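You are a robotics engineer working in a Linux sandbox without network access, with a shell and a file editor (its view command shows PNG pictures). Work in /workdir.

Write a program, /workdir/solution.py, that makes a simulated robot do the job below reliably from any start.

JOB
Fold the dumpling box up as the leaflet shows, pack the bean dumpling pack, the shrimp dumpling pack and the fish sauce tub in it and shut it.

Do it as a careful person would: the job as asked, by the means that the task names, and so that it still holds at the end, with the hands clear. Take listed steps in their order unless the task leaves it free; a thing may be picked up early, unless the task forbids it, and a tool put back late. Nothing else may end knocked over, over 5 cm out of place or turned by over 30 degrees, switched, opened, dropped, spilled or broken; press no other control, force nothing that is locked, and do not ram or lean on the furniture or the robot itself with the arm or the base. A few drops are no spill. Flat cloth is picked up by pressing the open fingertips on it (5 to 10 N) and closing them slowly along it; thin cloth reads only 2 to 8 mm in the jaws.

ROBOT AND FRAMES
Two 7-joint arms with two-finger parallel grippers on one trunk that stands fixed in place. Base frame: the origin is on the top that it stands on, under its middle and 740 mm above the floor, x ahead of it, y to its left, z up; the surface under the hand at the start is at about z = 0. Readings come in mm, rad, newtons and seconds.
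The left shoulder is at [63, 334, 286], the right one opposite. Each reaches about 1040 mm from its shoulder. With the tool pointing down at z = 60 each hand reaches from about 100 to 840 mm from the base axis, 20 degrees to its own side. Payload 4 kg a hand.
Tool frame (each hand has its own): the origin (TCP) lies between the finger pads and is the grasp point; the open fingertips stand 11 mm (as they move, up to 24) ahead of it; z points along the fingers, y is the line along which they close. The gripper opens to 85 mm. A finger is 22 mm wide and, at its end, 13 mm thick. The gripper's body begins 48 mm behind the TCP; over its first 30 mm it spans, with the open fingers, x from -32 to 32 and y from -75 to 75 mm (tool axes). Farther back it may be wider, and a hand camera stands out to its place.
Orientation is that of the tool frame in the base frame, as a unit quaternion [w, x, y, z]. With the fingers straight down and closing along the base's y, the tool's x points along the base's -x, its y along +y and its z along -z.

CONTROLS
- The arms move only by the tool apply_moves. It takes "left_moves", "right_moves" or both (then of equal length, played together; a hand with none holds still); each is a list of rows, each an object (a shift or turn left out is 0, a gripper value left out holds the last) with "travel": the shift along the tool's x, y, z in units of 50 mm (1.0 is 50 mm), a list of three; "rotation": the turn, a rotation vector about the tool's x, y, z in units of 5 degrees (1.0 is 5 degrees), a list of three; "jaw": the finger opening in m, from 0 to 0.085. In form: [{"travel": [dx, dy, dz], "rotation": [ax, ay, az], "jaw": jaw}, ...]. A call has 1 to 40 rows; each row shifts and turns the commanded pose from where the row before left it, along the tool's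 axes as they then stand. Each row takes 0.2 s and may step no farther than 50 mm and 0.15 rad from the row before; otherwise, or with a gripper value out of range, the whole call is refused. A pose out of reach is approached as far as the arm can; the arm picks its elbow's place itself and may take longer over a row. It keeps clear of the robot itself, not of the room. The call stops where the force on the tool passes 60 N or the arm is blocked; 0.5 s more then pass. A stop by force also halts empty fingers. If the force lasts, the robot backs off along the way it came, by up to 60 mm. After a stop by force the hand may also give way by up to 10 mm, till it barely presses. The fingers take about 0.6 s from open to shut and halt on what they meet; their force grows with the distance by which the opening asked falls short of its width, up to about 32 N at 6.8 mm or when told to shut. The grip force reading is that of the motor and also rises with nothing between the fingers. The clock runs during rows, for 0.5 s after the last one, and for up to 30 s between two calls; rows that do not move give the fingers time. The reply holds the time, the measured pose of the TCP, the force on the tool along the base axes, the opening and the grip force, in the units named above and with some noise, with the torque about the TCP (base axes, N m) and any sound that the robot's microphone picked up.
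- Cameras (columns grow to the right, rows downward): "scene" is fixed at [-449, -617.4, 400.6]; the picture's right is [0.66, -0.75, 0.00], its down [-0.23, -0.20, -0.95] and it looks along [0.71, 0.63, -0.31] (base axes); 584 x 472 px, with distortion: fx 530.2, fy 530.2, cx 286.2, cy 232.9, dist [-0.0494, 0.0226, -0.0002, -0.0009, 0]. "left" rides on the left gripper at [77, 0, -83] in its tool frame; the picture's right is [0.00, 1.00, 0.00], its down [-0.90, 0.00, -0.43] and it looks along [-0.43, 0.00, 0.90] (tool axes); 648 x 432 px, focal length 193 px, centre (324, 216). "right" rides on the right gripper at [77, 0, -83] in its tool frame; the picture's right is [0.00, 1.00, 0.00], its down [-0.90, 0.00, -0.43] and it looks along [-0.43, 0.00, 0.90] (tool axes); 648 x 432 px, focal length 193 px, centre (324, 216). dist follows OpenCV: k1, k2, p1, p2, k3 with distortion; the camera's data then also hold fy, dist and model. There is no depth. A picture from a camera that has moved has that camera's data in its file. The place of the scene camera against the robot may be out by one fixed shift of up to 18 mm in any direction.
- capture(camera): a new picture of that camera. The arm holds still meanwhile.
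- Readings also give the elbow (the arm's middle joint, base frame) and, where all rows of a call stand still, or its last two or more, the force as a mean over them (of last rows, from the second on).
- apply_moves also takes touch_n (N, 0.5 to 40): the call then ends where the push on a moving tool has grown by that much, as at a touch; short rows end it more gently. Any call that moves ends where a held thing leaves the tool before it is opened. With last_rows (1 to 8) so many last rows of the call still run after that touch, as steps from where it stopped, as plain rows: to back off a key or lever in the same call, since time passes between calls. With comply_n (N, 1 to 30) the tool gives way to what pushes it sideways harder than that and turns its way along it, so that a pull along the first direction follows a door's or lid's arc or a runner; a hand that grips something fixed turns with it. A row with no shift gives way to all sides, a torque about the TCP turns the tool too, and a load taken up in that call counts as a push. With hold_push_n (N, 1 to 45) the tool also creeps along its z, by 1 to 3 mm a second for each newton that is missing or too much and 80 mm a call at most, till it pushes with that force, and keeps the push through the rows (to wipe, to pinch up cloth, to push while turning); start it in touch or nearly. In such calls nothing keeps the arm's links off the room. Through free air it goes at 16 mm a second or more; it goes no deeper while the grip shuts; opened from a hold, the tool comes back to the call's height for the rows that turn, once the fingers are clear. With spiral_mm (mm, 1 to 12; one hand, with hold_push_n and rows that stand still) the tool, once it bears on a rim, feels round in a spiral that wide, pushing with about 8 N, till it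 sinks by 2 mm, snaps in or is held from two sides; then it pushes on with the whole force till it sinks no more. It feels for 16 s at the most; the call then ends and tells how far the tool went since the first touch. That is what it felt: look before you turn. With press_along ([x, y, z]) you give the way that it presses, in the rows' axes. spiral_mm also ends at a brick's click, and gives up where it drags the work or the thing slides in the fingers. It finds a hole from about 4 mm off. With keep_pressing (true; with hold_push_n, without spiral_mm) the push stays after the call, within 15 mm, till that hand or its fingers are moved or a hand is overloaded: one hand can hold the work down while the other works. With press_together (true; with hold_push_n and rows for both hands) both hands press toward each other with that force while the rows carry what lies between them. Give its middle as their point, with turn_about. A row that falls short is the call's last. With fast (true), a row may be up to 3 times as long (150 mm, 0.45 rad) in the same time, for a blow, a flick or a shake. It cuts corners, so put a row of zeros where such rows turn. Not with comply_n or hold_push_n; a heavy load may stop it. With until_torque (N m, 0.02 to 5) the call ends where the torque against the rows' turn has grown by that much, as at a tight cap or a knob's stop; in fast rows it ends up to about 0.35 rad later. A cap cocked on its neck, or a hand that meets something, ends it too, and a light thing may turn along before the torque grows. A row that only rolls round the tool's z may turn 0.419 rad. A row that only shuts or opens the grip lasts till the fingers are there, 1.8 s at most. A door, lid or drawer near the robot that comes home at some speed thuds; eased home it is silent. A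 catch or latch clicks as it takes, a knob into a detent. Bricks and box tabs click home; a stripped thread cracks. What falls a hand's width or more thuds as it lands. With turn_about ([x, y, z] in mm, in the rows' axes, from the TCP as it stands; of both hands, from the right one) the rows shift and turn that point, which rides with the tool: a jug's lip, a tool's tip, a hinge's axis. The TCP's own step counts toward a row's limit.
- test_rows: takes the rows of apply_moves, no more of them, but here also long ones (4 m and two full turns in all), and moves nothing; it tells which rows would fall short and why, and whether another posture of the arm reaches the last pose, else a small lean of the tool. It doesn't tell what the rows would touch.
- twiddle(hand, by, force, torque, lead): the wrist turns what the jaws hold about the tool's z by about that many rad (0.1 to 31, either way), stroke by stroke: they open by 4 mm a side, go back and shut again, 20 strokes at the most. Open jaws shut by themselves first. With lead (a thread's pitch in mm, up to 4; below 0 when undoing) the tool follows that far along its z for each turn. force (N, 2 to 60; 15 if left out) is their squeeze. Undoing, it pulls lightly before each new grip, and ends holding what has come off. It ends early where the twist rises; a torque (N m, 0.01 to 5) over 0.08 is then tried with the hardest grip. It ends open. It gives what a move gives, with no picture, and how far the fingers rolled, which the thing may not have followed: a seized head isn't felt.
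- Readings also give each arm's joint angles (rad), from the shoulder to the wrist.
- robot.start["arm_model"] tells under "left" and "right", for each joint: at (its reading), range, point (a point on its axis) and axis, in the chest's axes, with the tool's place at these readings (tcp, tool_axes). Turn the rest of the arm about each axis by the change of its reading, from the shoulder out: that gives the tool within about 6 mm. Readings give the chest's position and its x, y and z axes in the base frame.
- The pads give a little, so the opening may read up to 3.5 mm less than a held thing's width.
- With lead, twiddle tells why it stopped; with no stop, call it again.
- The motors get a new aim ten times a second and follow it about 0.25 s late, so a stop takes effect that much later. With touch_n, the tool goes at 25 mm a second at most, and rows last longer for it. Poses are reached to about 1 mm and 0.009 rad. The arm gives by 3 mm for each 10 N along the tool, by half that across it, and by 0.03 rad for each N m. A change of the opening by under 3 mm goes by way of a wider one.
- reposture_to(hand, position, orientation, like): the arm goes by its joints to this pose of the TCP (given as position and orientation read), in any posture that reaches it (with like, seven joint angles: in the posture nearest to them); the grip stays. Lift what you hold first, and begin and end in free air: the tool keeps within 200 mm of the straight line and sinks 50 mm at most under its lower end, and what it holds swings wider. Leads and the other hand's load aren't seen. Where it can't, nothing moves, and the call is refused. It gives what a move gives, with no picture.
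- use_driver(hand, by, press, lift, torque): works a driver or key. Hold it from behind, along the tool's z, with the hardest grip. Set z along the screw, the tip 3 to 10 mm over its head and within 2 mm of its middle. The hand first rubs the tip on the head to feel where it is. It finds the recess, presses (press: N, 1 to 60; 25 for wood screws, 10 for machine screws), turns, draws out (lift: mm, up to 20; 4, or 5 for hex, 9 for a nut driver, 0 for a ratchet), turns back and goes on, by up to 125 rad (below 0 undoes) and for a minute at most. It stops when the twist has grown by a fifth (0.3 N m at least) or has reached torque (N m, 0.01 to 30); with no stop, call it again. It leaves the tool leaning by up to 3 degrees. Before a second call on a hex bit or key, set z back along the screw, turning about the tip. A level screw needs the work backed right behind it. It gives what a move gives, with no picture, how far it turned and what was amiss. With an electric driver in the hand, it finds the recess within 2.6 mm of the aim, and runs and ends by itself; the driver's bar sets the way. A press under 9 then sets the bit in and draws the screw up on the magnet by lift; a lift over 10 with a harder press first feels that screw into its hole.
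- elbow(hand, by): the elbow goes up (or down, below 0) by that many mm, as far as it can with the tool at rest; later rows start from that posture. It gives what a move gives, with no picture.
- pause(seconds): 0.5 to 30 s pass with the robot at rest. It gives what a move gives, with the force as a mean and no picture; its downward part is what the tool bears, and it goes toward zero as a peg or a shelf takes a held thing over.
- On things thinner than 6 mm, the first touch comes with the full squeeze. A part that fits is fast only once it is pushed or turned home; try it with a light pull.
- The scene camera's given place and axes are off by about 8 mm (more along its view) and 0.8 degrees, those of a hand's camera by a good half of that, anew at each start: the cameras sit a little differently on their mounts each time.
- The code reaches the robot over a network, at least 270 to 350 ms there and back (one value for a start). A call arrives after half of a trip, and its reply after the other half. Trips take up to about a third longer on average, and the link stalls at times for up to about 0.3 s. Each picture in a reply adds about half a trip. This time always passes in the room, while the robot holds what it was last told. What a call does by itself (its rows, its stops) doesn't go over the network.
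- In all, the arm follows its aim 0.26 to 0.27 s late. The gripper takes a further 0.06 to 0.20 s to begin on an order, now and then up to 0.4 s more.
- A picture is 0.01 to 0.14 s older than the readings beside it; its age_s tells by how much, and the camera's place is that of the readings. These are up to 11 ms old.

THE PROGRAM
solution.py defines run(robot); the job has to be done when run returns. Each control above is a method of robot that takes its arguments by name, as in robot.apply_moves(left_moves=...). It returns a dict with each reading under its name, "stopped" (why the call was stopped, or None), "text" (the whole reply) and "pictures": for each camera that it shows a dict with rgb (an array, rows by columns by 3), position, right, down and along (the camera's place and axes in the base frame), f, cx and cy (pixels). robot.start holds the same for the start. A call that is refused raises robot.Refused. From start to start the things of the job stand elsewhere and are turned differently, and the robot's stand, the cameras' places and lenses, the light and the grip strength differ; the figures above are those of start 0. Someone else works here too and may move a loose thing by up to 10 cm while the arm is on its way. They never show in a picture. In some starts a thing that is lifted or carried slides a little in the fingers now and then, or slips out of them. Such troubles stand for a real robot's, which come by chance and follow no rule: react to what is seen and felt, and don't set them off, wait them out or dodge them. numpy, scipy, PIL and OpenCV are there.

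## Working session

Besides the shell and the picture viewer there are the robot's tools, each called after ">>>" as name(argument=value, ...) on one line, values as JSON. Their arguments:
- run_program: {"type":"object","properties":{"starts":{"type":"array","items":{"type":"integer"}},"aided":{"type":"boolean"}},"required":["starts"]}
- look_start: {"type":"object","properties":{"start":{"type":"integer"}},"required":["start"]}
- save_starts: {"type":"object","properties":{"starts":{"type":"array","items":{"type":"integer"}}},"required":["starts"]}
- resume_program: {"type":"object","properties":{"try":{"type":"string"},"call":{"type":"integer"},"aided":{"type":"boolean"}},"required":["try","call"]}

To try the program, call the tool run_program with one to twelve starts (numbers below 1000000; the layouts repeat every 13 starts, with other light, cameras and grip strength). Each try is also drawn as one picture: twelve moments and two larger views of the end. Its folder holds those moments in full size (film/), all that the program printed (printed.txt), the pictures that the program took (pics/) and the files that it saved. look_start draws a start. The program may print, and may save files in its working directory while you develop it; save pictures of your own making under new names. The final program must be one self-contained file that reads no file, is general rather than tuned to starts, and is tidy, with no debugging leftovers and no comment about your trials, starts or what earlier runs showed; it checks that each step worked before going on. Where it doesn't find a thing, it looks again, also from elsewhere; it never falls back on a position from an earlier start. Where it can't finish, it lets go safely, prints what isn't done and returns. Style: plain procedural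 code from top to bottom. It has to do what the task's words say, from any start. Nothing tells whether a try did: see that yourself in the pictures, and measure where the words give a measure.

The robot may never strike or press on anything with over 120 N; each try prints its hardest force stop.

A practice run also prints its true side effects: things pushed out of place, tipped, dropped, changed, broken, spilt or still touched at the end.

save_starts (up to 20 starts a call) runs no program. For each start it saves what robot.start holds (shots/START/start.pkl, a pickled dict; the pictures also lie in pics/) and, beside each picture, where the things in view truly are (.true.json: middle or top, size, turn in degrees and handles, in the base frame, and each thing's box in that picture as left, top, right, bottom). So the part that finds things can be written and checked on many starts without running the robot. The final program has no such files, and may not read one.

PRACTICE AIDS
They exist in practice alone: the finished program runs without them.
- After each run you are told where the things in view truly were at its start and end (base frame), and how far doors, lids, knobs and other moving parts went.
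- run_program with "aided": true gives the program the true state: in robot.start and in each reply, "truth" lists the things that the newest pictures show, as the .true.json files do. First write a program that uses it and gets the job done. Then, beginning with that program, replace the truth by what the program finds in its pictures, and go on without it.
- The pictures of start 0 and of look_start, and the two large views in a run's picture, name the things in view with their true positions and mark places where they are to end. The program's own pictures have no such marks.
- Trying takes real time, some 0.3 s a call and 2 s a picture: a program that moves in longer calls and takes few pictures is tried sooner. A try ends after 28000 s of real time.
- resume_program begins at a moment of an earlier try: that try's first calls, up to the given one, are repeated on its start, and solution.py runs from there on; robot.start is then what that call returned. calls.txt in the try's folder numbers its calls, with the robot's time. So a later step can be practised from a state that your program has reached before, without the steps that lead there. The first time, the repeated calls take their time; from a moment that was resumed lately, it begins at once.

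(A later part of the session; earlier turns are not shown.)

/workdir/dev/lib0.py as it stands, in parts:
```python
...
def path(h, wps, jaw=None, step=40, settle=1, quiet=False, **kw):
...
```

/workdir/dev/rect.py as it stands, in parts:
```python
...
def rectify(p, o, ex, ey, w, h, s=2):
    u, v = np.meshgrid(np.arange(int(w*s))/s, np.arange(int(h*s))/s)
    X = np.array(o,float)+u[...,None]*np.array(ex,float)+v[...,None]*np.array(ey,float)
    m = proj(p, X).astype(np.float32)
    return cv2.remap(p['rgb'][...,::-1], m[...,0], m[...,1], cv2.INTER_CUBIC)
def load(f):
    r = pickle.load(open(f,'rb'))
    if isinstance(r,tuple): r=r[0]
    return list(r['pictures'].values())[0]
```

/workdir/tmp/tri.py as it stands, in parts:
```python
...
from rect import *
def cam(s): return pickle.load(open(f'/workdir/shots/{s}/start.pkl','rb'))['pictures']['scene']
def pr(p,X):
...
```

>>> run_program(starts=[0], aided=true)

```text
start 0: the program ran to its end; ended at 157 s after 72 calls; force stops 0; side effects: order box back is still touched; picture: runs/013_start0/film.png
truly, at the start (base frame, mm): dumpling box middle [168.0, 161.0, 1.0], turned -90.0 degrees; bean dumpling pack middle [183.0, -280.0, 9.0], turned 75.0 degrees; dumpling box inside top [172.0, 161.0, 2.0], turned -90.0 degrees; shrimp dumpling pack middle [122.0, -185.0, 9.0], turned 179.0 degrees; fish sauce tub middle [15.0, -201.0, 9.0], turned -102.0 degrees; dumpling box right lid wing middle [342.0, 58.0, 1.0], turned to 0.0 degrees (shut 90.0, open 0.0); leaflet middle [394.0, -228.0, 133.0], turned -89.0 degrees; dumpling box right back ear middle [254.0, 54.0, 1.0], turned to 0.0 degrees (shut 90.0, open 0.0); dumpling box lid middle [341.0, 161.0, 1.0], turned to -0.0 degrees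 (shut 90.0, open 0.0); dumpling box tuck flap middle [425.0, 162.0, 1.0], turned to -0.0 degrees (shut 90.0, open 0.0); dumpling box back wall middle [255.0, 161.0, 1.0], turned to -0.0 degrees (shut 90.0, open 0.0); dumpling box right outer wall middle [168.0, 41.0, 1.0], turned to -0.0 degrees (shut 90.0, open 0.0); dumpling box right wall top middle [168.0, 4.0, 1.0], turned to 0.0 degrees (shut 90.0, open 0.0); dumpling box right inner wall middle [168.0, -31.0, 1.0], turned to 0.0 degrees (shut 90.0, open 0.0); dumpling box left lid wing middle [342.0, 264.0, 1.0], turned to 0.0 degrees (shut 90.0, open 0.0); dumpling box left back ear middle [253.0, 268.0, 1.0], turned to 0.0 degrees (shut 90.0, open 0.0)
truly, at the end (base frame, mm): dumpling box middle [169.0, 172.0, 1.0], turned -90.0 degrees; dumpling box inside top [173.0, 172.0, 2.0], turned -90.0 degrees; shrimp dumpling pack middle [122.0, -185.0, 9.0], turned 179.0 degrees; fish sauce tub middle [15.0, -201.0, 9.0], turned -102.0 degrees; dumpling box left back ear middle [256.0, 279.0, 1.0], turned to 0.3 degrees (shut 90.0, open 0.0); dumpling box right back ear middle [254.0, 76.0, 22.0], turned to 59.8 degrees (shut 90.0, open 0.0); dumpling box back wall middle [257.0, 172.0, 1.0], turned to 0.0 degrees (shut 90.0, open 0.0); dumpling box left lid wing middle [344.0, 274.0, 1.0], turned to 0.3 degrees (shut 90.0, open 0.0); dumpling box lid middle [343.0, 171.0, 1.0], turned to 0.1 degrees (shut 90.0, open 0.0); dumpling box left outer wall middle [170.0, 292.0, 1.0], turned to 0.0 degrees (shut 90.0, open 0.0); dumpling box right lid wing middle [343.0, 68.0, 1.0], turned to 0.3 degrees (shut 90.0, open 0.0); dumpling box right outer wall middle [168.0, 52.0, 1.0], turned to 0.0 degrees (shut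 90.0, open 0.0); dumpling box left wall top middle [170.0, 328.0, 1.0], turned to -0.0 degrees (shut 90.0, open 0.0); dumpling box right wall top middle [168.0, 16.0, 1.0], turned to -0.0 degrees (shut 90.0, open 0.0); dumpling box left inner wall middle [170.0, 364.0, 1.0], turned to -0.0 degrees (shut 90.0, open 0.0); dumpling box tuck flap middle [426.0, 171.0, 1.0], turned to -0.0 degrees (shut 90.0, open 0.0)
truly, parts that move: dumpling box right lid wing turns from 90 (shut) to 0 (open) degrees: 0 at the start, 0 to 0.3 on the way, 0.3 at the end; dumpling box right back ear turns from 90 (shut) to 0 (open) degrees: 0 at the start, 0 to 172.1 on the way, 59.8 at the end; dumpling box lid turns from 90 (shut) to 0 (open) degrees: -0 at the start, -0 to 0.1 on the way, 0.1 at the end; dumpling box tuck flap turns from 90 (shut) to 0 (open) degrees: -0 at the start, -0 to -0 on the way, -0 at the end; dumpling box back wall turns from 90 (shut) to 0 (open) degrees: -0 at the start, -0 to 0.1 on the way, 0 at the end; dumpling box right outer wall turns from 90 (shut) to 0 (open) degrees: -0 at the start, -0 to -0 on the way, 0 at the end; dumpling box right wall top turns from 90 (shut) to 0 (open) degrees: 0 at the start, 0 to 0 on the way, -0 at the end; dumpling box right inner wall turns from 90 (shut) to 0 (open) degrees: 0 at the start, 0 to 0 on the way, -0 at the end
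 169.0, 1.0], -90.0, 0)]
 r [168.1 159.   27.9] e [ 0.1 -0.5  5.8] [ 0.2 -0.  -0.1] F [0.1, -2.7, 8.5] g 0.0 t 45.0  
    None {} [([169.0, 181.0, 1.0], -90.0, 0)]
 r [167.9 125.1  25.7] e [0.  4.9 4.8] [ 1.3 -0.2 -0.2] F [-0.1, 3.6, 11.1] g 0.0 t 57.5  
    None {} [([169.0, 173.0, 1.0], -90.0, 0)]
 r [251.6  27.2  24.2] e [ 0.6 -7.5  0.9] [-0.6  0.  -0.2] F [-1.2, -14.1, 10.5] g 0.0 t 79.5  
 r [251.7  33.9  46.1] e [ 0.7 -7.2 -1.2] [-0.6  0.  -0.3] F [-0.7, -11.8, 4.8] g 0.0 t 84.3  
    None {'right back ear': 26.9} [([169.0, 172.0, 1.0], -90.0, 0)]
    None {'right back ear': 8.5} [([169.0, 172.0, 1.0], -90.0, 0)]
 r [251.9  57.8  57.5] e [ 0.9  0.1 -1.4] [ 0.4 -0.1 -0.1] F [0.3, -0.5, 0.2] g 0.0 t 93.8  
    None {'right back ear': 67.6} [([169.0, 172.0, 1.0], -90.0, 0)]
 r [250.1  96.6  54.2] e [-0.9 -0.1 -0.3] [ 0.2 -0.1 -0.1] F [-0.4, -0.5, 0.4] g 0.0 t 98.0  
    a {'right back ear': 124.6} [([169.0, 172.0, 1.0], -90.0, 0)]
 r [250.9 109.7  42.3] e [-0.1 -0.2  0. ] [ 0.4 -0.1 -0.1] F [-0.3, -0.9, 0.8] g 0.0 t 101.3  
    c150 {'right back ear': 153.4} [([169.0, 172.0, 1.0], -90.0, 0)]
    b150 {'right back ear': 83.4} [([169.0, 172.0, 1.0], -90.0, 0)]
 r [252.4 112.9  36.3] e [ 1.4  0.4 -0.3] [ 0.4 -0.1 -0.1] F [0.9, -0.1, 0.5] g 0.0 t 111.3  
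    c160 {'right back ear': 163.4} [([169.0, 172.0, 1.0], -90.0, 0)]
    b160 {'right back ear': 92.4} [([169.0, 172.0, 1.0], -90.0, 0)]
 r [251.1 114.5  31.8] e [0.1 0.3 1.2] [ 0.4 -0.1 -0.2] F [-0.1, 0.7, 0.4] g 0.0 t 121.9  
    c170 {'right back ear': 170.7} [([169.0, 172.0, 1.0], -90.0, 0)]
    b170 {'right back ear': 98.6} [([169.0, 172.0, 1.0], -90.0, 0)]
 r [251.7 113.9  30.3] e [ 0.7 -0.8  6. ] [ 0.4 -0.2 -0.2] F [-1.9, -8.1, 15.5] g 0.0 t 133.1  
    c180 {'right back ear': 172.0} [([169.0, 172.0, 1.0], -90.0, 0)]
 r [251.7 113.9  30.1] e [ 0.7 -0.8 11.8] [ 0.6 -0.2 -0.2] F [-2.0, -10.6, 26.0] g 0.0 t 135.6  
    None {'right back ear': 172.1} [([169.0, 172.0, 1.0], -90.0, 0)]
    b180 {'right back ear': 103.0} [([169.0, 172.0, 1.0], -90.0, 0)]
 r [251.   82.2  55.3] e [ 0.  -0.5 -0.2] [ 0.4 -0.1 -0.1] F [-0.7, -0.1, 0.0] g 0.0 t 146.8  
    None {'right back ear': 59.1} [([169.0, 172.0, 1.0], -90.0, 0)]
    None {'right back ear': 83.0} [([169.0, 172.0, 1.0], -90.0, 0)]
 r [252.2  69.3  43.4] e [ 1.2 -0.2  1.1] [ 0.4 -0.1 -0.2] F [0.6, 0.1, -0.1] g 0.0 t 153.9  
    None {'right back ear': 30.1} [([169.0, 172.0, 1.0], -90.0, 0)]
    None {'right back ear': 59.8} [([169.0, 172.0, 1.0], -90.0, 0)]
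```

```bash
cd /workdir; head -16 runs/013_start0/printed.txt | cut -c1-200
```

```text
 r [168.6 124.   11.7] e [0.5 3.3 4.9] [ 0.8 -0.2  0. ] F [0.9, 2.6, 7.3] g 86.8 t 18.5  
    None {} [([168.0, 152.0, 1.0], -90.0, 0)]
 r [167.4 160.   29.5] e [ 0.  -0.4  1.7] [0.1 0.  0. ] F [-0.4, -1.7, 4.9] g 86.5 t 30.9  
    None {} [([168.0, 169.0, 1.0], -90.0, 0)]
 r [168.1 159.   27.9] e [ 0.1 -0.5  5.8] [ 0.2 -0.  -0.1] F [0.1, -2.7, 8.5] g 0.0 t 45.0  
    None {} [([169.0, 181.0, 1.0], -90.0, 0)]
 r [167.9 125.1  25.7] e [0.  4.9 4.8] [ 1.3 -0.2 -0.2] F [-0.1, 3.6, 11.1] g 0.0 t 57.5  
    None {} [([169.0, 173.0, 1.0], -90.0, 0)]
 r [251.6  27.2  24.2] e [ 0.6 -7.5  0.9] [-0.6  0.  -0.2] F [-1.2, -14.1, 10.5] g 0.0 t 79.5  
 r [251.7  33.9  46.1] e [ 0.7 -7.2 -1.2] [-0.6  0.  -0.3] F [-0.7, -11.8, 4.8] g 0.0 t 84.3  
    None {'right back ear': 26.9} [([169.0, 172.0, 1.0], -90.0, 0)]
    None {'right back ear': 8.5} [([169.0, 172.0, 1.0], -90.0, 0)]
 r [251.9  57.8  57.5] e [ 0.9  0.1 -1.4] [ 0.4 -0.1 -0.1] F [0.3, -0.5, 0.2] g 0.0 t 93.8  
    None {'right back ear': 67.6} [([169.0, 172.0, 1.0], -90.0, 0)]
 r [250.1  96.6  54.2] e [-0.9 -0.1 -0.3] [ 0.2 -0.1 -0.1] F [-0.4, -0.5, 0.4] g 0.0 t 98.0  
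    a {'right back ear': 124.6} [([169.0, 172.0, 1.0], -90.0, 0)]
```

```bash
cd /workdir && cat dev/lib0.py && ls dev tmp runs shots | head -100
```

```text
import numpy as np, cv2, pickle
from scipy.spatial.transform import Rotation as Rot
np.set_printoptions(precision=1, suppress=True, linewidth=170)
S = {}; CMD = {}
A=lambda *a: np.array(a,float)
def rot(axis, deg):
    a = np.array(axis, float); return Rot.from_rotvec(a/np.linalg.norm(a)*np.radians(deg)).as_matrix()
RX=lambda d: rot([1,0,0],d)
RY=lambda d: rot([0,1,0],d)
RZ=lambda d: rot([0,0,1],d)
DOWN = np.diag([-1.0, 1.0, -1.0])
def pose_of(r, h):
    q = r[h+'_orientation']
    return np.array(r[h+'_position'], float), Rot.from_quat([q[1], q[2], q[3], q[0]]).as_matrix()
def init(robot):
    S['robot'] = robot; S['r'] = robot.start; S['n'] = 0
    if 'left_position' not in robot.start: S['r'] = robot.pause(seconds=0.5)
    for h in ('left','right'): CMD[h]=pose(h)
def pose(h): return pose_of(S['r'], h)
def rows_to(p, R, p2, R2, n, jaw=None):
    rows = []
    w = Rot.from_matrix(R.T@R2).as_rotvec()/n
    for i in range(n):
        Ri = R@Rot.from_rotvec(w*i).as_matrix()
        row = {'travel': list(map(float, Ri.T@(p2-p)/n/50)), 'rotation': list(map(float, np.degrees(w)/5))}
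        if jaw is not None: row['jaw'] = jaw/1000
        rows.append(row)
    return rows
def show(h, tag=''):
    r=S['r']; pp, RR = pose(h)
    print(tag, h[0], pp, 'e',pp-CMD[h][0], np.degrees(Rot.from_matrix(RR@CMD[h][1].T).as_rotvec()), 'F', r[h+'_wrist_force'], 'g', r[h+'_finger_gap'], 't', r['clock'], np.round(r[h+'_joint angles'],2).tolist() if tag else '', [l[:50] for l in r['text'].split('\n') if not l.startswith(('left_','right_','chest','clock','left joints','right joints','hardest','stops so'))] or '')
def path(h, wps, jaw=None, step=40, settle=1, quiet=False, **kw):
    p, R = CMD[h]; rows=[]
    for p2,R2 in wps:
        p2 = np.array(p2, float)
        if R2 is None: R2 = R
        n = int(max(1, np.ceil(np.linalg.norm(p2-p)/step), np.ceil(Rot.from_matrix(R.T@R2).magnitude()/0.14)))
        rows += rows_to(p, R, p2, R2, n, jaw); p,R=p2,R2
    rows += [{}]*settle
    CMD[h]=(p,R)
    for i in range(0, len(rows), 40):
        r = S['robot'].apply_moves(**{h+'_moves': rows[i:i+40]}, **kw); S['r'] = r
        if 'out of reach' in r['text'] or 'leant' in r['text']: print(r['text'][r['text'].find('right_joint'):]); raise SystemExit
        if r['stopped'] or 'hold_push_n' in kw:
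            CMD[h]=(pose(h)[0],R if Rot.from_matrix(R.T@pose(h)[1]).magnitude()<0.03 else pose(h)[1]); break
    if not quiet: show(h)
    return r
def go(h, p2, R2=None, **kw): return path(h, [(p2,R2)], **kw)
def by(h, d, **kw): return go(h, CMD[h][0]+np.array(d,float), **kw)
def snap(cam, name=None):
    r = S['robot'].capture(camera=cam)
    if name: pickle.dump((r,S['r']), open(name+'.pkl', 'wb'))
    if 'truth' in r:
        print('   ', name, {t['name'][13:] : t['now'] for t in r['truth'] if abs(t.get('now',0))>0.5}, [(t['centre'],t['yaw'],t['tilt']) for t in r['truth'] if t['name']=='dumpling box'])
    return r
dev:
kin.py
lib0.py
m.py
rect.py

runs:
002_start0
003_start0
004_start0
005_start0
006_start0
007_start0
008_start0
009_start0
010_start0
011_start0
012_start0
013_start0

shots:
0
1
10
11
12
2
3
4
5
6
7
8
9

tmp:
a.png
b.png
left_0.png
left_1.png
right_0.png
right_1.png
scene_0.png
scene_1.png
tri.py
```

View /workdir/start0/pics/000_scene.png

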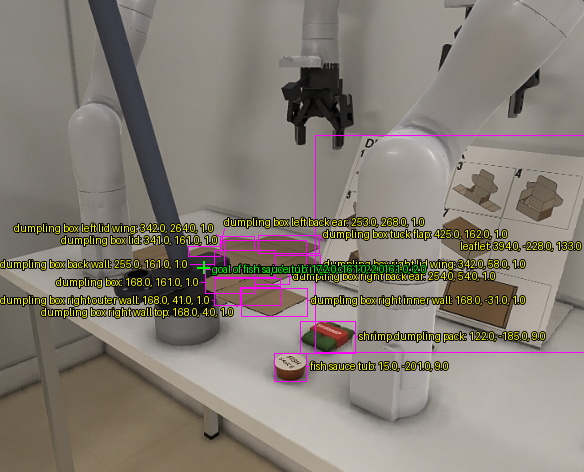

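View /workdir/start0/pics/000_left.png

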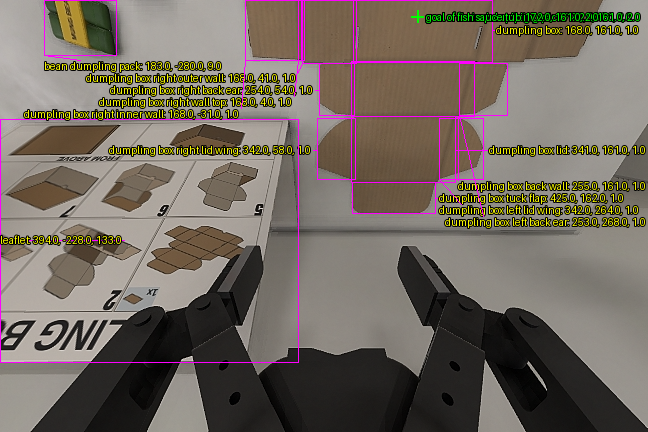

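```bash
cd /workdir && cat dev/kin.py dev/rect.py dev/m.py && ls shots/0 shots/0/pics && python3 -c "
import json
d=json.load(open('shots/0/pics/000_left.true.json'))
print(json.dumps(d)[:2500])
"
```

```text
import numpy as np, pickle
from scipy.spatial.transform import Rotation as Rot
_st=pickle.load(open('/workdir/shots/0/start.pkl','rb'))
MODEL=_st['arm_model']; CH=np.array([0,0,285.7])
def fk(h,q):
    m=MODEL[h]; R=np.eye(3); t=np.zeros(3); pts=[]; axs=[]
    for i in range(7):
        a=np.array(m['axis'][i]); a/=np.linalg.norm(a); p=np.array(m['point'][i])
        pts.append(R@p+t+CH); axs.append(R@a)
        Ri=Rot.from_rotvec(a*(q[i]-m['at'][i])).as_matrix()
        t=R@(p-Ri@p)+t; R=R@Ri
    return R@np.array(m['tcp'])+t+CH, R@np.array(m['tool_axes']).T, np.array(pts), np.array(axs)
def ik(h,p,R,q0=None,up=True):
    q=np.array(q0 if q0 is not None else {'left':[0.6,0.3,0,1.7,0,1.1,2.2],'right':[1.0,-0.3,0,1.7,0,1.1,0.6]}[h],float)
    if q0 is None and h=='right': q=np.array([1.2,0.4,0,2.0,0,0.7,2.0])
    for it in range(200):
        pp,RR,pts,axs=fk(h,q)
        e=np.r_[(p-pp)/300,Rot.from_matrix(R@RR.T).as_rotvec()]
        J=np.vstack([np.cross(axs,pp-pts).T/300,axs.T])
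        if up: J=np.vstack([J,[0,0,.3,0,0,0,0]]); e=np.r_[e,-.3*q[2]]
        d=J.T@np.linalg.solve(J@J.T+1e-4*np.eye(len(e)),e)
        q+=d*min(1,0.3/np.abs(d).max()+1e-9)
        if np.abs(e).max()<1e-5: break
    return q,np.abs(e).max(),pts
import numpy as np, cv2, pickle
def proj(p, X):
    d = X - p['position']; z = d@p['along']
    return np.stack([p['cx']+p['f']*(d@p['right'])/z, p['cy']+p['f']*(d@p['down'])/z], -1)
def rectify(p, o, ex, ey, w, h, s=2):
    u, v = np.meshgrid(np.arange(int(w*s))/s, np.arange(int(h*s))/s)
    X = np.array(o,float)+u[...,None]*np.array(ex,float)+v[...,None]*np.array(ey,float)
    m = proj(p, X).astype(np.float32)
    return cv2.remap(p['rgb'][...,::-1], m[...,0], m[...,1], cv2.INTER_CUBIC)
def load(f):
    r = pickle.load(open(f,'rb'))
    if isinstance(r,tuple): r=r[0]
    return list(r['pictures'].values())[0]
import sys; sys.path.insert(0,'/workdir/dev')
from rect import *
import glob
d=glob.glob('/workdir/runs/%03d_*'%int(sys.argv[1]))[0]
names=sys.argv[2].split(',')
ims=[]
for n in names:
    im=load(f'{d}/{n}.pkl')['rgb'][...,::-1].copy()
    im=cv2.resize(im,(648,432)) if im.shape[0]==432 else np.pad(cv2.resize(im,(534,432)),((0,0),(0,114),(0,0)))
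    im=(255*(im/255.)**0.7).astype(np.uint8)
    cv2.putText(im,n,(5,22),0,0.8,(0,0,255),2); ims.append(im)
c=3 if len(ims) not in (1,2,4) else min(2,len(ims))
while len(ims)%c: ims.append(ims[0]*0)
cv2.imwrite('/workdir/tmp/a.png',np.vstack([np.hstack(ims[i:i+c]) for i in range(0,len(ims),c)]))
shots/0:
pics
start.pkl

shots/0/pics:
000_left.json
000_left.png
000_left.true.json
000_right.json
000_right.png
000_right.true.json
000_scene.json
000_scene.png
000_scene.true.json
{"time_s": 0.0, "things": [{"name": "dumpling box", "centre": [168.0, 161.0, 1.0], "size": [171.0, 107.0, 2.0], "yaw": -90.0, "tilt": 0, "foot_top_z": [0.0, 2.0], "box": [353, 0, 492, 62]}, {"name": "bean dumpling pack", "centre": [183.0, -280.0, 9.0], "size": [70.0, 54.0, 18.0], "yaw": 75.0, "tilt": 0, "foot_top_z": [0.0, 18.0], "box": [44, 0, 116, 55]}, {"name": "dumpling box inside", "top": [172.0, 161.0, 2.0], "size": [132.0, 81.0], "yaw": -90.0}, {"name": "shrimp dumpling pack", "centre": [122.0, -185.0, 9.0], "size": [70.0, 54.0, 18.0], "yaw": 179.0, "tilt": 0, "foot_top_z": [0.0, 18.0]}, {"name": "fish sauce tub", "centre": [15.0, -201.0, 9.0], "size": [44.0, 44.0, 18.0], "yaw": -102.0, "tilt": 0, "foot_top_z": [0.0, 18.0]}, {"name": "dumpling box right lid wing", "centre": [342.0, 58.0, 1.0], "handles": [[352.0, 32.0, 1.0]], "moves": "turns", "axis": [-1.0, 0.0, 0.0], "pivot": [341.0, 84.0, 1.0], "now": 0.0, "shut_open": [90.0, 0.0], "box": [317, 118, 355, 179]}, {"name": "leaflet", "centre": [394.0, -228.0, 133.0], "size": [420.0, 193.0, 265.0], "yaw": -89.0, "tilt": 0, "foot_top_z": [0.0, 265.0], "box": [0, 119, 298, 362]}, {"name": "dumpling box right back ear", "centre": [254.0, 54.0, 1.0], "handles": [[250.0, 36.0, 1.0]], "moves": "turns", "axis": [-1.0, 0.0, 0.0], "pivot": [256.0, 78.0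, 1.0], "now": 0.0, "shut_open": [90.0, 0.0], "box": [319, 63, 354, 115]}, {"name": "dumpling box lid", "centre": [341.0, 161.0, 1.0], "moves": "turns", "axis": [0.0, -1.0, 0.0], "pivot": [289.0, 161.0, 1.0], "now": -0.0, "shut_open": [90.0, 0.0], "box": [351, 116, 455, 182]}, {"name": "dumpling box tuck flap", "centre": [425.0, 162.0, 1.0], "handles": [[448.0, 162.0, 1.0]], "moves": "turns", "axis": [0.0, -1.0, 0.0], "pivot": [394.0, 162.0, 1.0], "now": -0.0, "shut_open": [90.0, 0.0], "box": [352, 182, 435, 213]}, {"name": "dumpling box back wall", "centre": [255.0, 161.0, 1.0], "moves": "turns", "axis": [0.0, -1.0, 0.0], "pivot": [221.0, 161.0, 1.0], "now": -0.0, "shut_open": [90.0, 0.0], "box": [351, 61, 474, 116]}, {"name": "dumpling box right outer wall", "centre": [168.0, 41.0, 1.0], "moves": "turns", "axis": [-1.0, 0.0, 0.0], "pivot": [168.0, 75.0, 1.0], "now": -0.0, "shut_open": [90.0, 0.0], "box": [302, 0, 356, 63]}, {"name": "dumpling box right wall top", "centre": [168.0, 4.0, 1.0], "moves": "turns", "axis": [-1.0, 0.0, 0.0], "pivot": [168.0, 7.0, 1.0], "now": 0.0, "shut_open": [90.0, 0.0], "box": [298, 0, 304, 60]}, {"name": "dumpling box right inner
```

```bash
cd /workdir && cat > dev/plan.py <<'EOF'
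import json, numpy as np, cv2, glob
def truth(s):
    T={}
    for f in glob.glob(f'/workdir/shots/{s}/pics/*.true.json'):
        for t in json.load(open(f))['things']: T[t['name']]=t
    return T
half=[(-121.5,0),(-121.5,107),(-110,131),(-55,131),(-53.5,86),(-53.5,225.5),(53.5,225.5),(53.5,86),(55,131),(110,131),(121.5,107),(121.5,78),(135,110),(165,138),(190,138),(226,80),(226,72),(288,72),(288,0)]
OUT=np.array(half+[(u,-v) for u,v in half[::-1]])
def draw(s,sc=0.42):
    T=truth(s); W,H=int(1100*sc),int(700*sc)
    im=np.full((H,W,3),255,np.uint8)
    P=lambda p:np.round(np.stack([(550-np.array(p)[...,1])*sc,(560-np.array(p)[...,0])*sc],-1)).astype(np.int32)
    for x in range(-100,600,100): cv2.line(im,tuple(P((x,600))),tuple(P((x,-600))),(225,225,225))
    for y in range(-500,600,100): cv2.line(im,tuple(P((-200,y))),tuple(P((600,y))),(225,225,225))
    for c,r in (((60,330),50),((60,-330),50),((-10,0),50)): cv2.circle(im,tuple(P(c)),int(r*sc),(90,90,90),-1)
    def R(a): a=np.radians(a); return np.array([[np.cos(a),-np.sin(a)],[np.sin(a),np.cos(a)]])
    for n,t in T.items():
        if n=='dumpling box': cv2.polylines(im,[P(OUT@R(t['yaw']+90).T+t['centre'][:2])],True,(30,80,140),1)
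        elif 'size' in t and 'centre' in t:
            a,b=t['size'][:2]; q=np.array([(a,b),(a,-b),(-a,-b),(-a,b)])/2
            cv2.polylines(im,[P(q@R(t['yaw']).T+t['centre'][:2])],True,(0,140,0) if 'pack' in n else (200,0,0),1)
    cv2.putText(im,str(s),(5,20),0,0.7,(0,0,255),2)
    return im
if __name__=='__main__':
    ims=[draw(s) for s in range(13)]+[draw(0)*0]*2
    cv2.imwrite('/workdir/tmp/a.png',np.vstack([np.hstack(ims[i:i+3]) for i in range(0,15,3)]))
EOF
python3 dev/plan.py; ls runs/013_start0 runs/002_start0
```

```text
runs/002_start0:
a.pkl
calls.txt
film
film.png
pics
printed.txt
solution.py

runs/013_start0:
a.pkl
b150.pkl
b160.pkl
b170.pkl
b180.pkl
c150.pkl
c160.pkl
c170.pkl
c180.pkl
calls.txt
film
film.png
pics
printed.txt
solution.py
```

View /workdir/tmp/a.png

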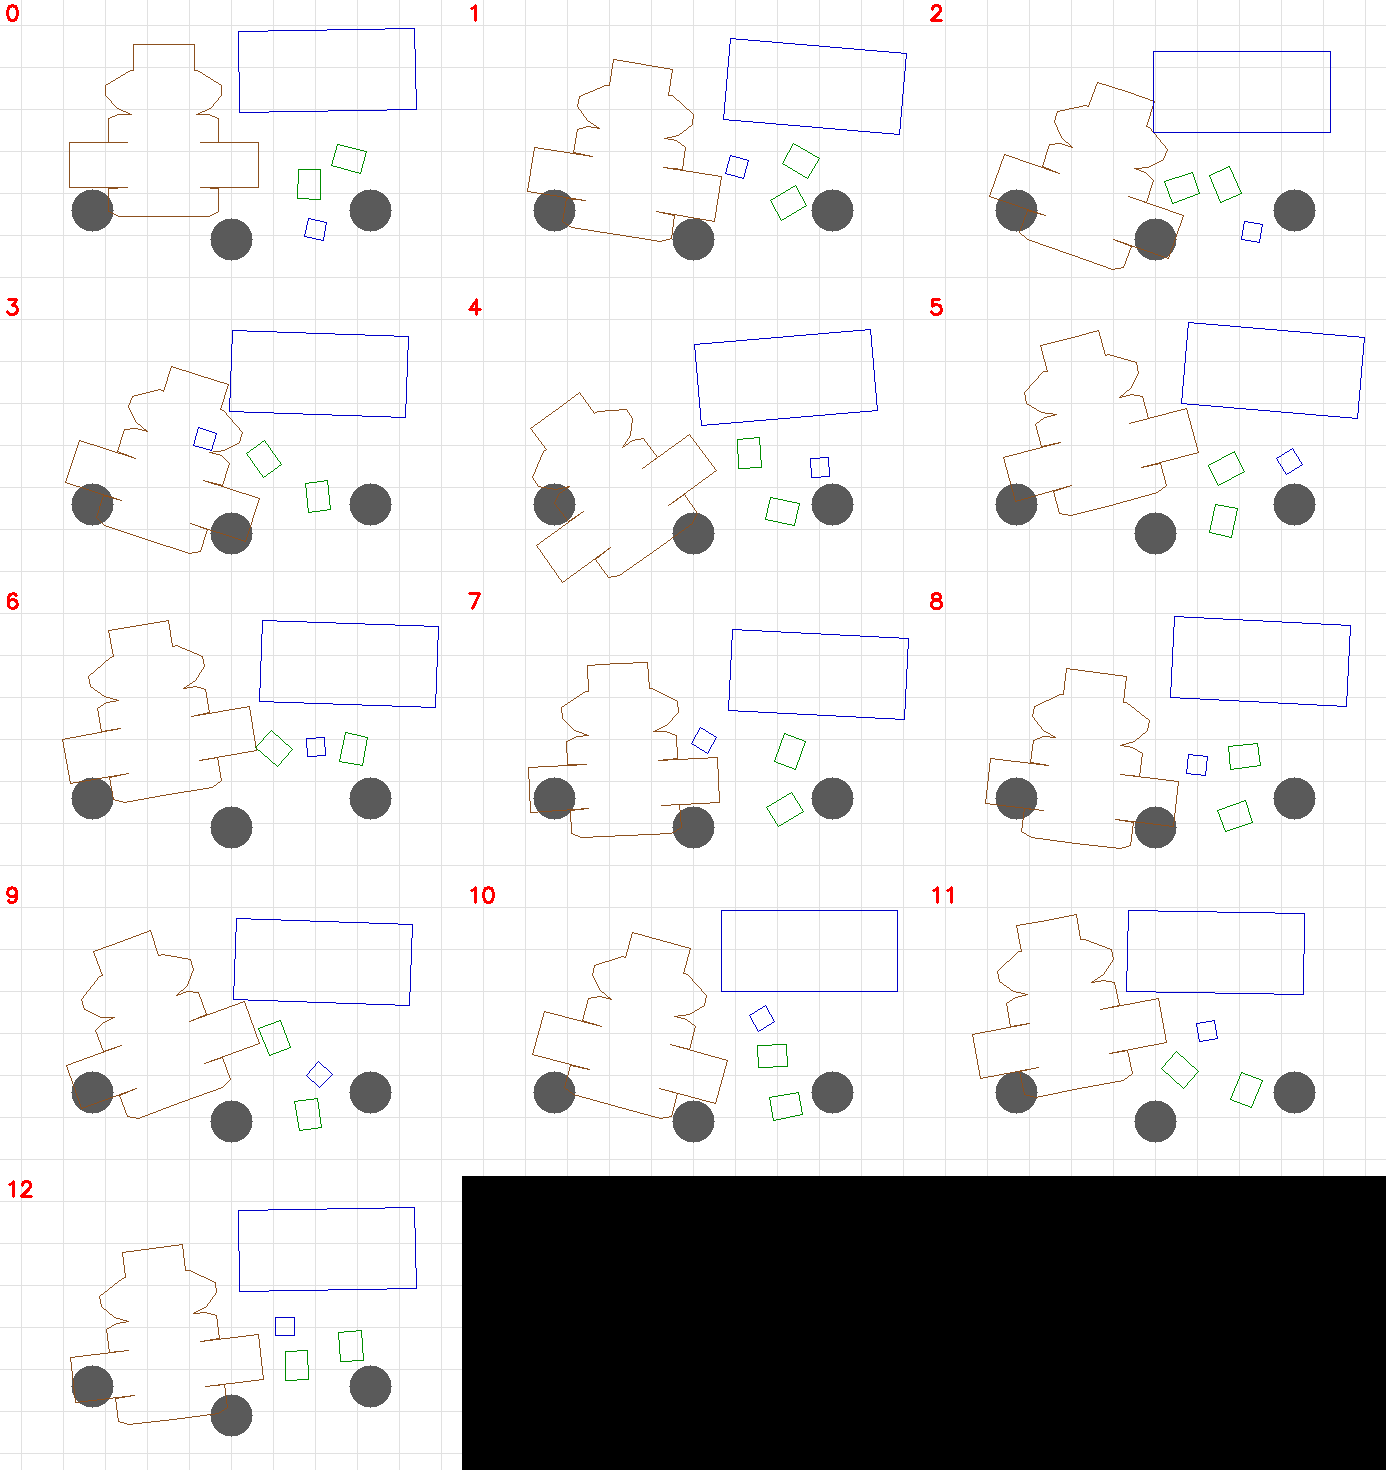

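```bash
cd /workdir && python3 - <<'EOF'
import cv2, numpy as np
ims=[cv2.imread(f'shots/{s}/pics/000_scene.png') for s in (2,4,7,8)]
ims=[cv2.resize(i,(700,566)) for i in ims]
cv2.imwrite('tmp/a.png',np.vstack([np.hstack(ims[:2]),np.hstack(ims[2:])]))
EOF
ls runs/00[234]_start0/pics
```

```text
runs/002_start0/pics:
000_left.json
000_left.png
000_right.json
000_right.png
000_scene.json
000_scene.png
002_right.json
002_right.png

runs/003_start0/pics:
000_left.json
000_left.png
000_right.json
000_right.png
000_scene.json
000_scene.png
002_right.json
002_right.png
004_right.json
004_right.png
007_right.json
007_right.png
009_right.json
009_right.png
012_right.json
012_right.png
015_right.json
015_right.png
018_left.json
018_left.png
021_left.json
021_left.png
023_left.json
023_left.png
026_left.json
026_left.png
028_left.json
028_left.png
029_scene.json
029_scene.png

runs/004_start0/pics:
000_left.json
000_left.png
000_right.json
000_right.png
000_scene.json
000_scene.png
010_left.json
010_left.png
012_left.json
012_left.png
026_right.json
026_right.png
028_right.json
028_right.png
031_right.json
031_right.png
033_right.json
033_right.png
034_scene.json
034_scene.png
```

View /workdir/tmp/a.png

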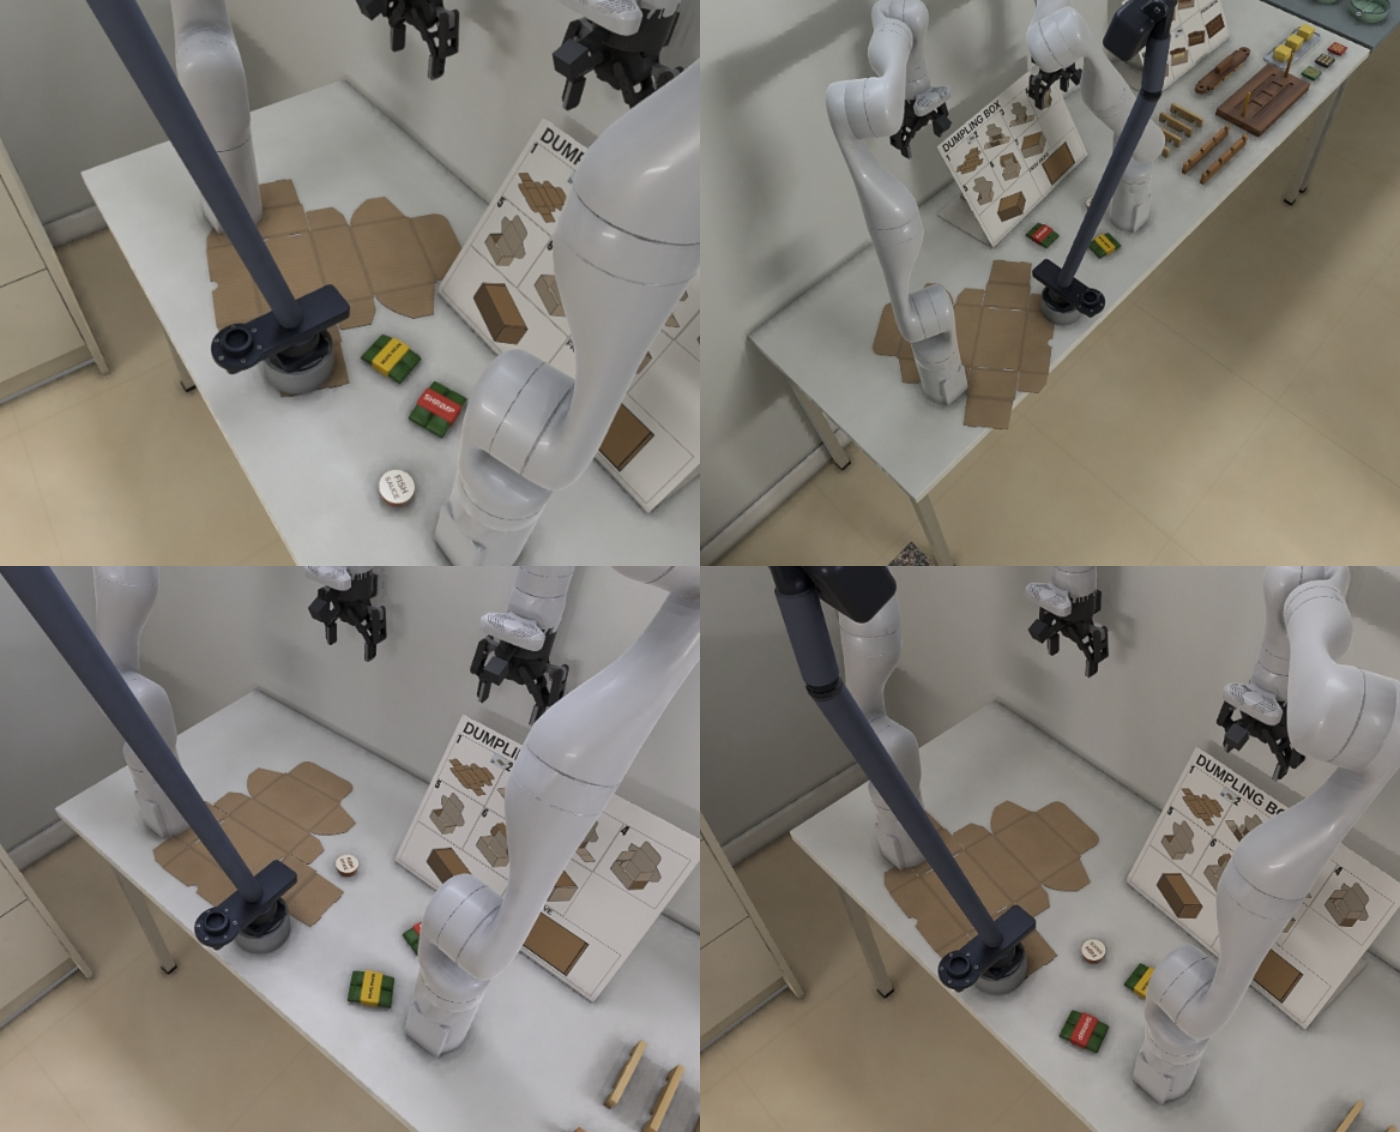

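```bash
cd /workdir
python3 - <<'EOF'
import sys; sys.path.insert(0,'dev')
from rect import *
ims=[]
for s in range(13):
    st=pickle.load(open(f'shots/{s}/start.pkl','rb'))
    p={k:(np.array(v) if isinstance(v,list) else v) for k,v in st['pictures']['left'].items()}
    im=rectify(p,(600,620,0),(0,-1,0),(-1,0,0),760,420,0.6)
    for x in (400,450,500): cv2.line(im,(0,int((600-x)*.6)),(14,int((600-x)*.6)),(0,0,255))
    for y in (400,500,600): cv2.line(im,(int((620-y)*.6),0),(int((620-y)*.6),14),(0,0,255))
    cv2.putText(im,str(s),(20,35),0,0.7,(0,0,255),2); ims.append(im)
    print(s,st['left_position'],st['right_position'],st['chest position'])
ims+= [ims[0]*0]*2
cv2.imwrite('tmp/a.png',np.vstack([np.hstack(ims[i:i+3]) for i in range(0,15,3)]))
EOF
```

```text
0 [374.1, 40.0, 254.3] [354.0, -293.3, 337.9] [-0.1, -0.2, 285.6]
1 [426.6, 172.0, 271.3] [404.3, -219.7, 341.2] [0.2, 0.0, 285.6]
2 [322.7, 193.7, 286.2] [361.1, -106.0, 340.9] [-0.1, 0.0, 285.8]
3 [421.1, 464.5, 290.0] [376.0, 11.6, 281.9] [0.0, 0.1, 285.6]
4 [373.1, 47.3, 332.3] [322.8, -327.8, 259.4] [-0.1, -0.1, 285.7]
5 [372.1, 55.5, 270.3] [380.3, -258.4, 329.3] [0.0, 0.1, 285.7]
6 [360.8, 106.5, 341.1] [390.1, -243.3, 341.4] [0.2, -0.1, 285.8]
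7 [428.1, 167.8, 292.2] [430.2, -162.4, 312.1] [0.0, -0.1, 285.7]
8 [406.8, 214.4, 341.1] [430.1, -163.0, 333.3] [-0.3, 0.0, 286.0]
9 [407.0, 213.6, 341.1] [411.3, -206.1, 341.2] [0.1, 0.1, 285.9]
10 [359.0, 112.2, 341.1] [406.3, -215.4, 331.5] [-0.0, 0.1, 285.7]
11 [432.6, 329.0, 326.4] [373.3, -47.1, 256.7] [0.0, -0.0, 285.9]
12 [368.0, 78.7, 329.2] [400.2, -227.2, 341.0] [0.1, -0.0, 285.9]
```

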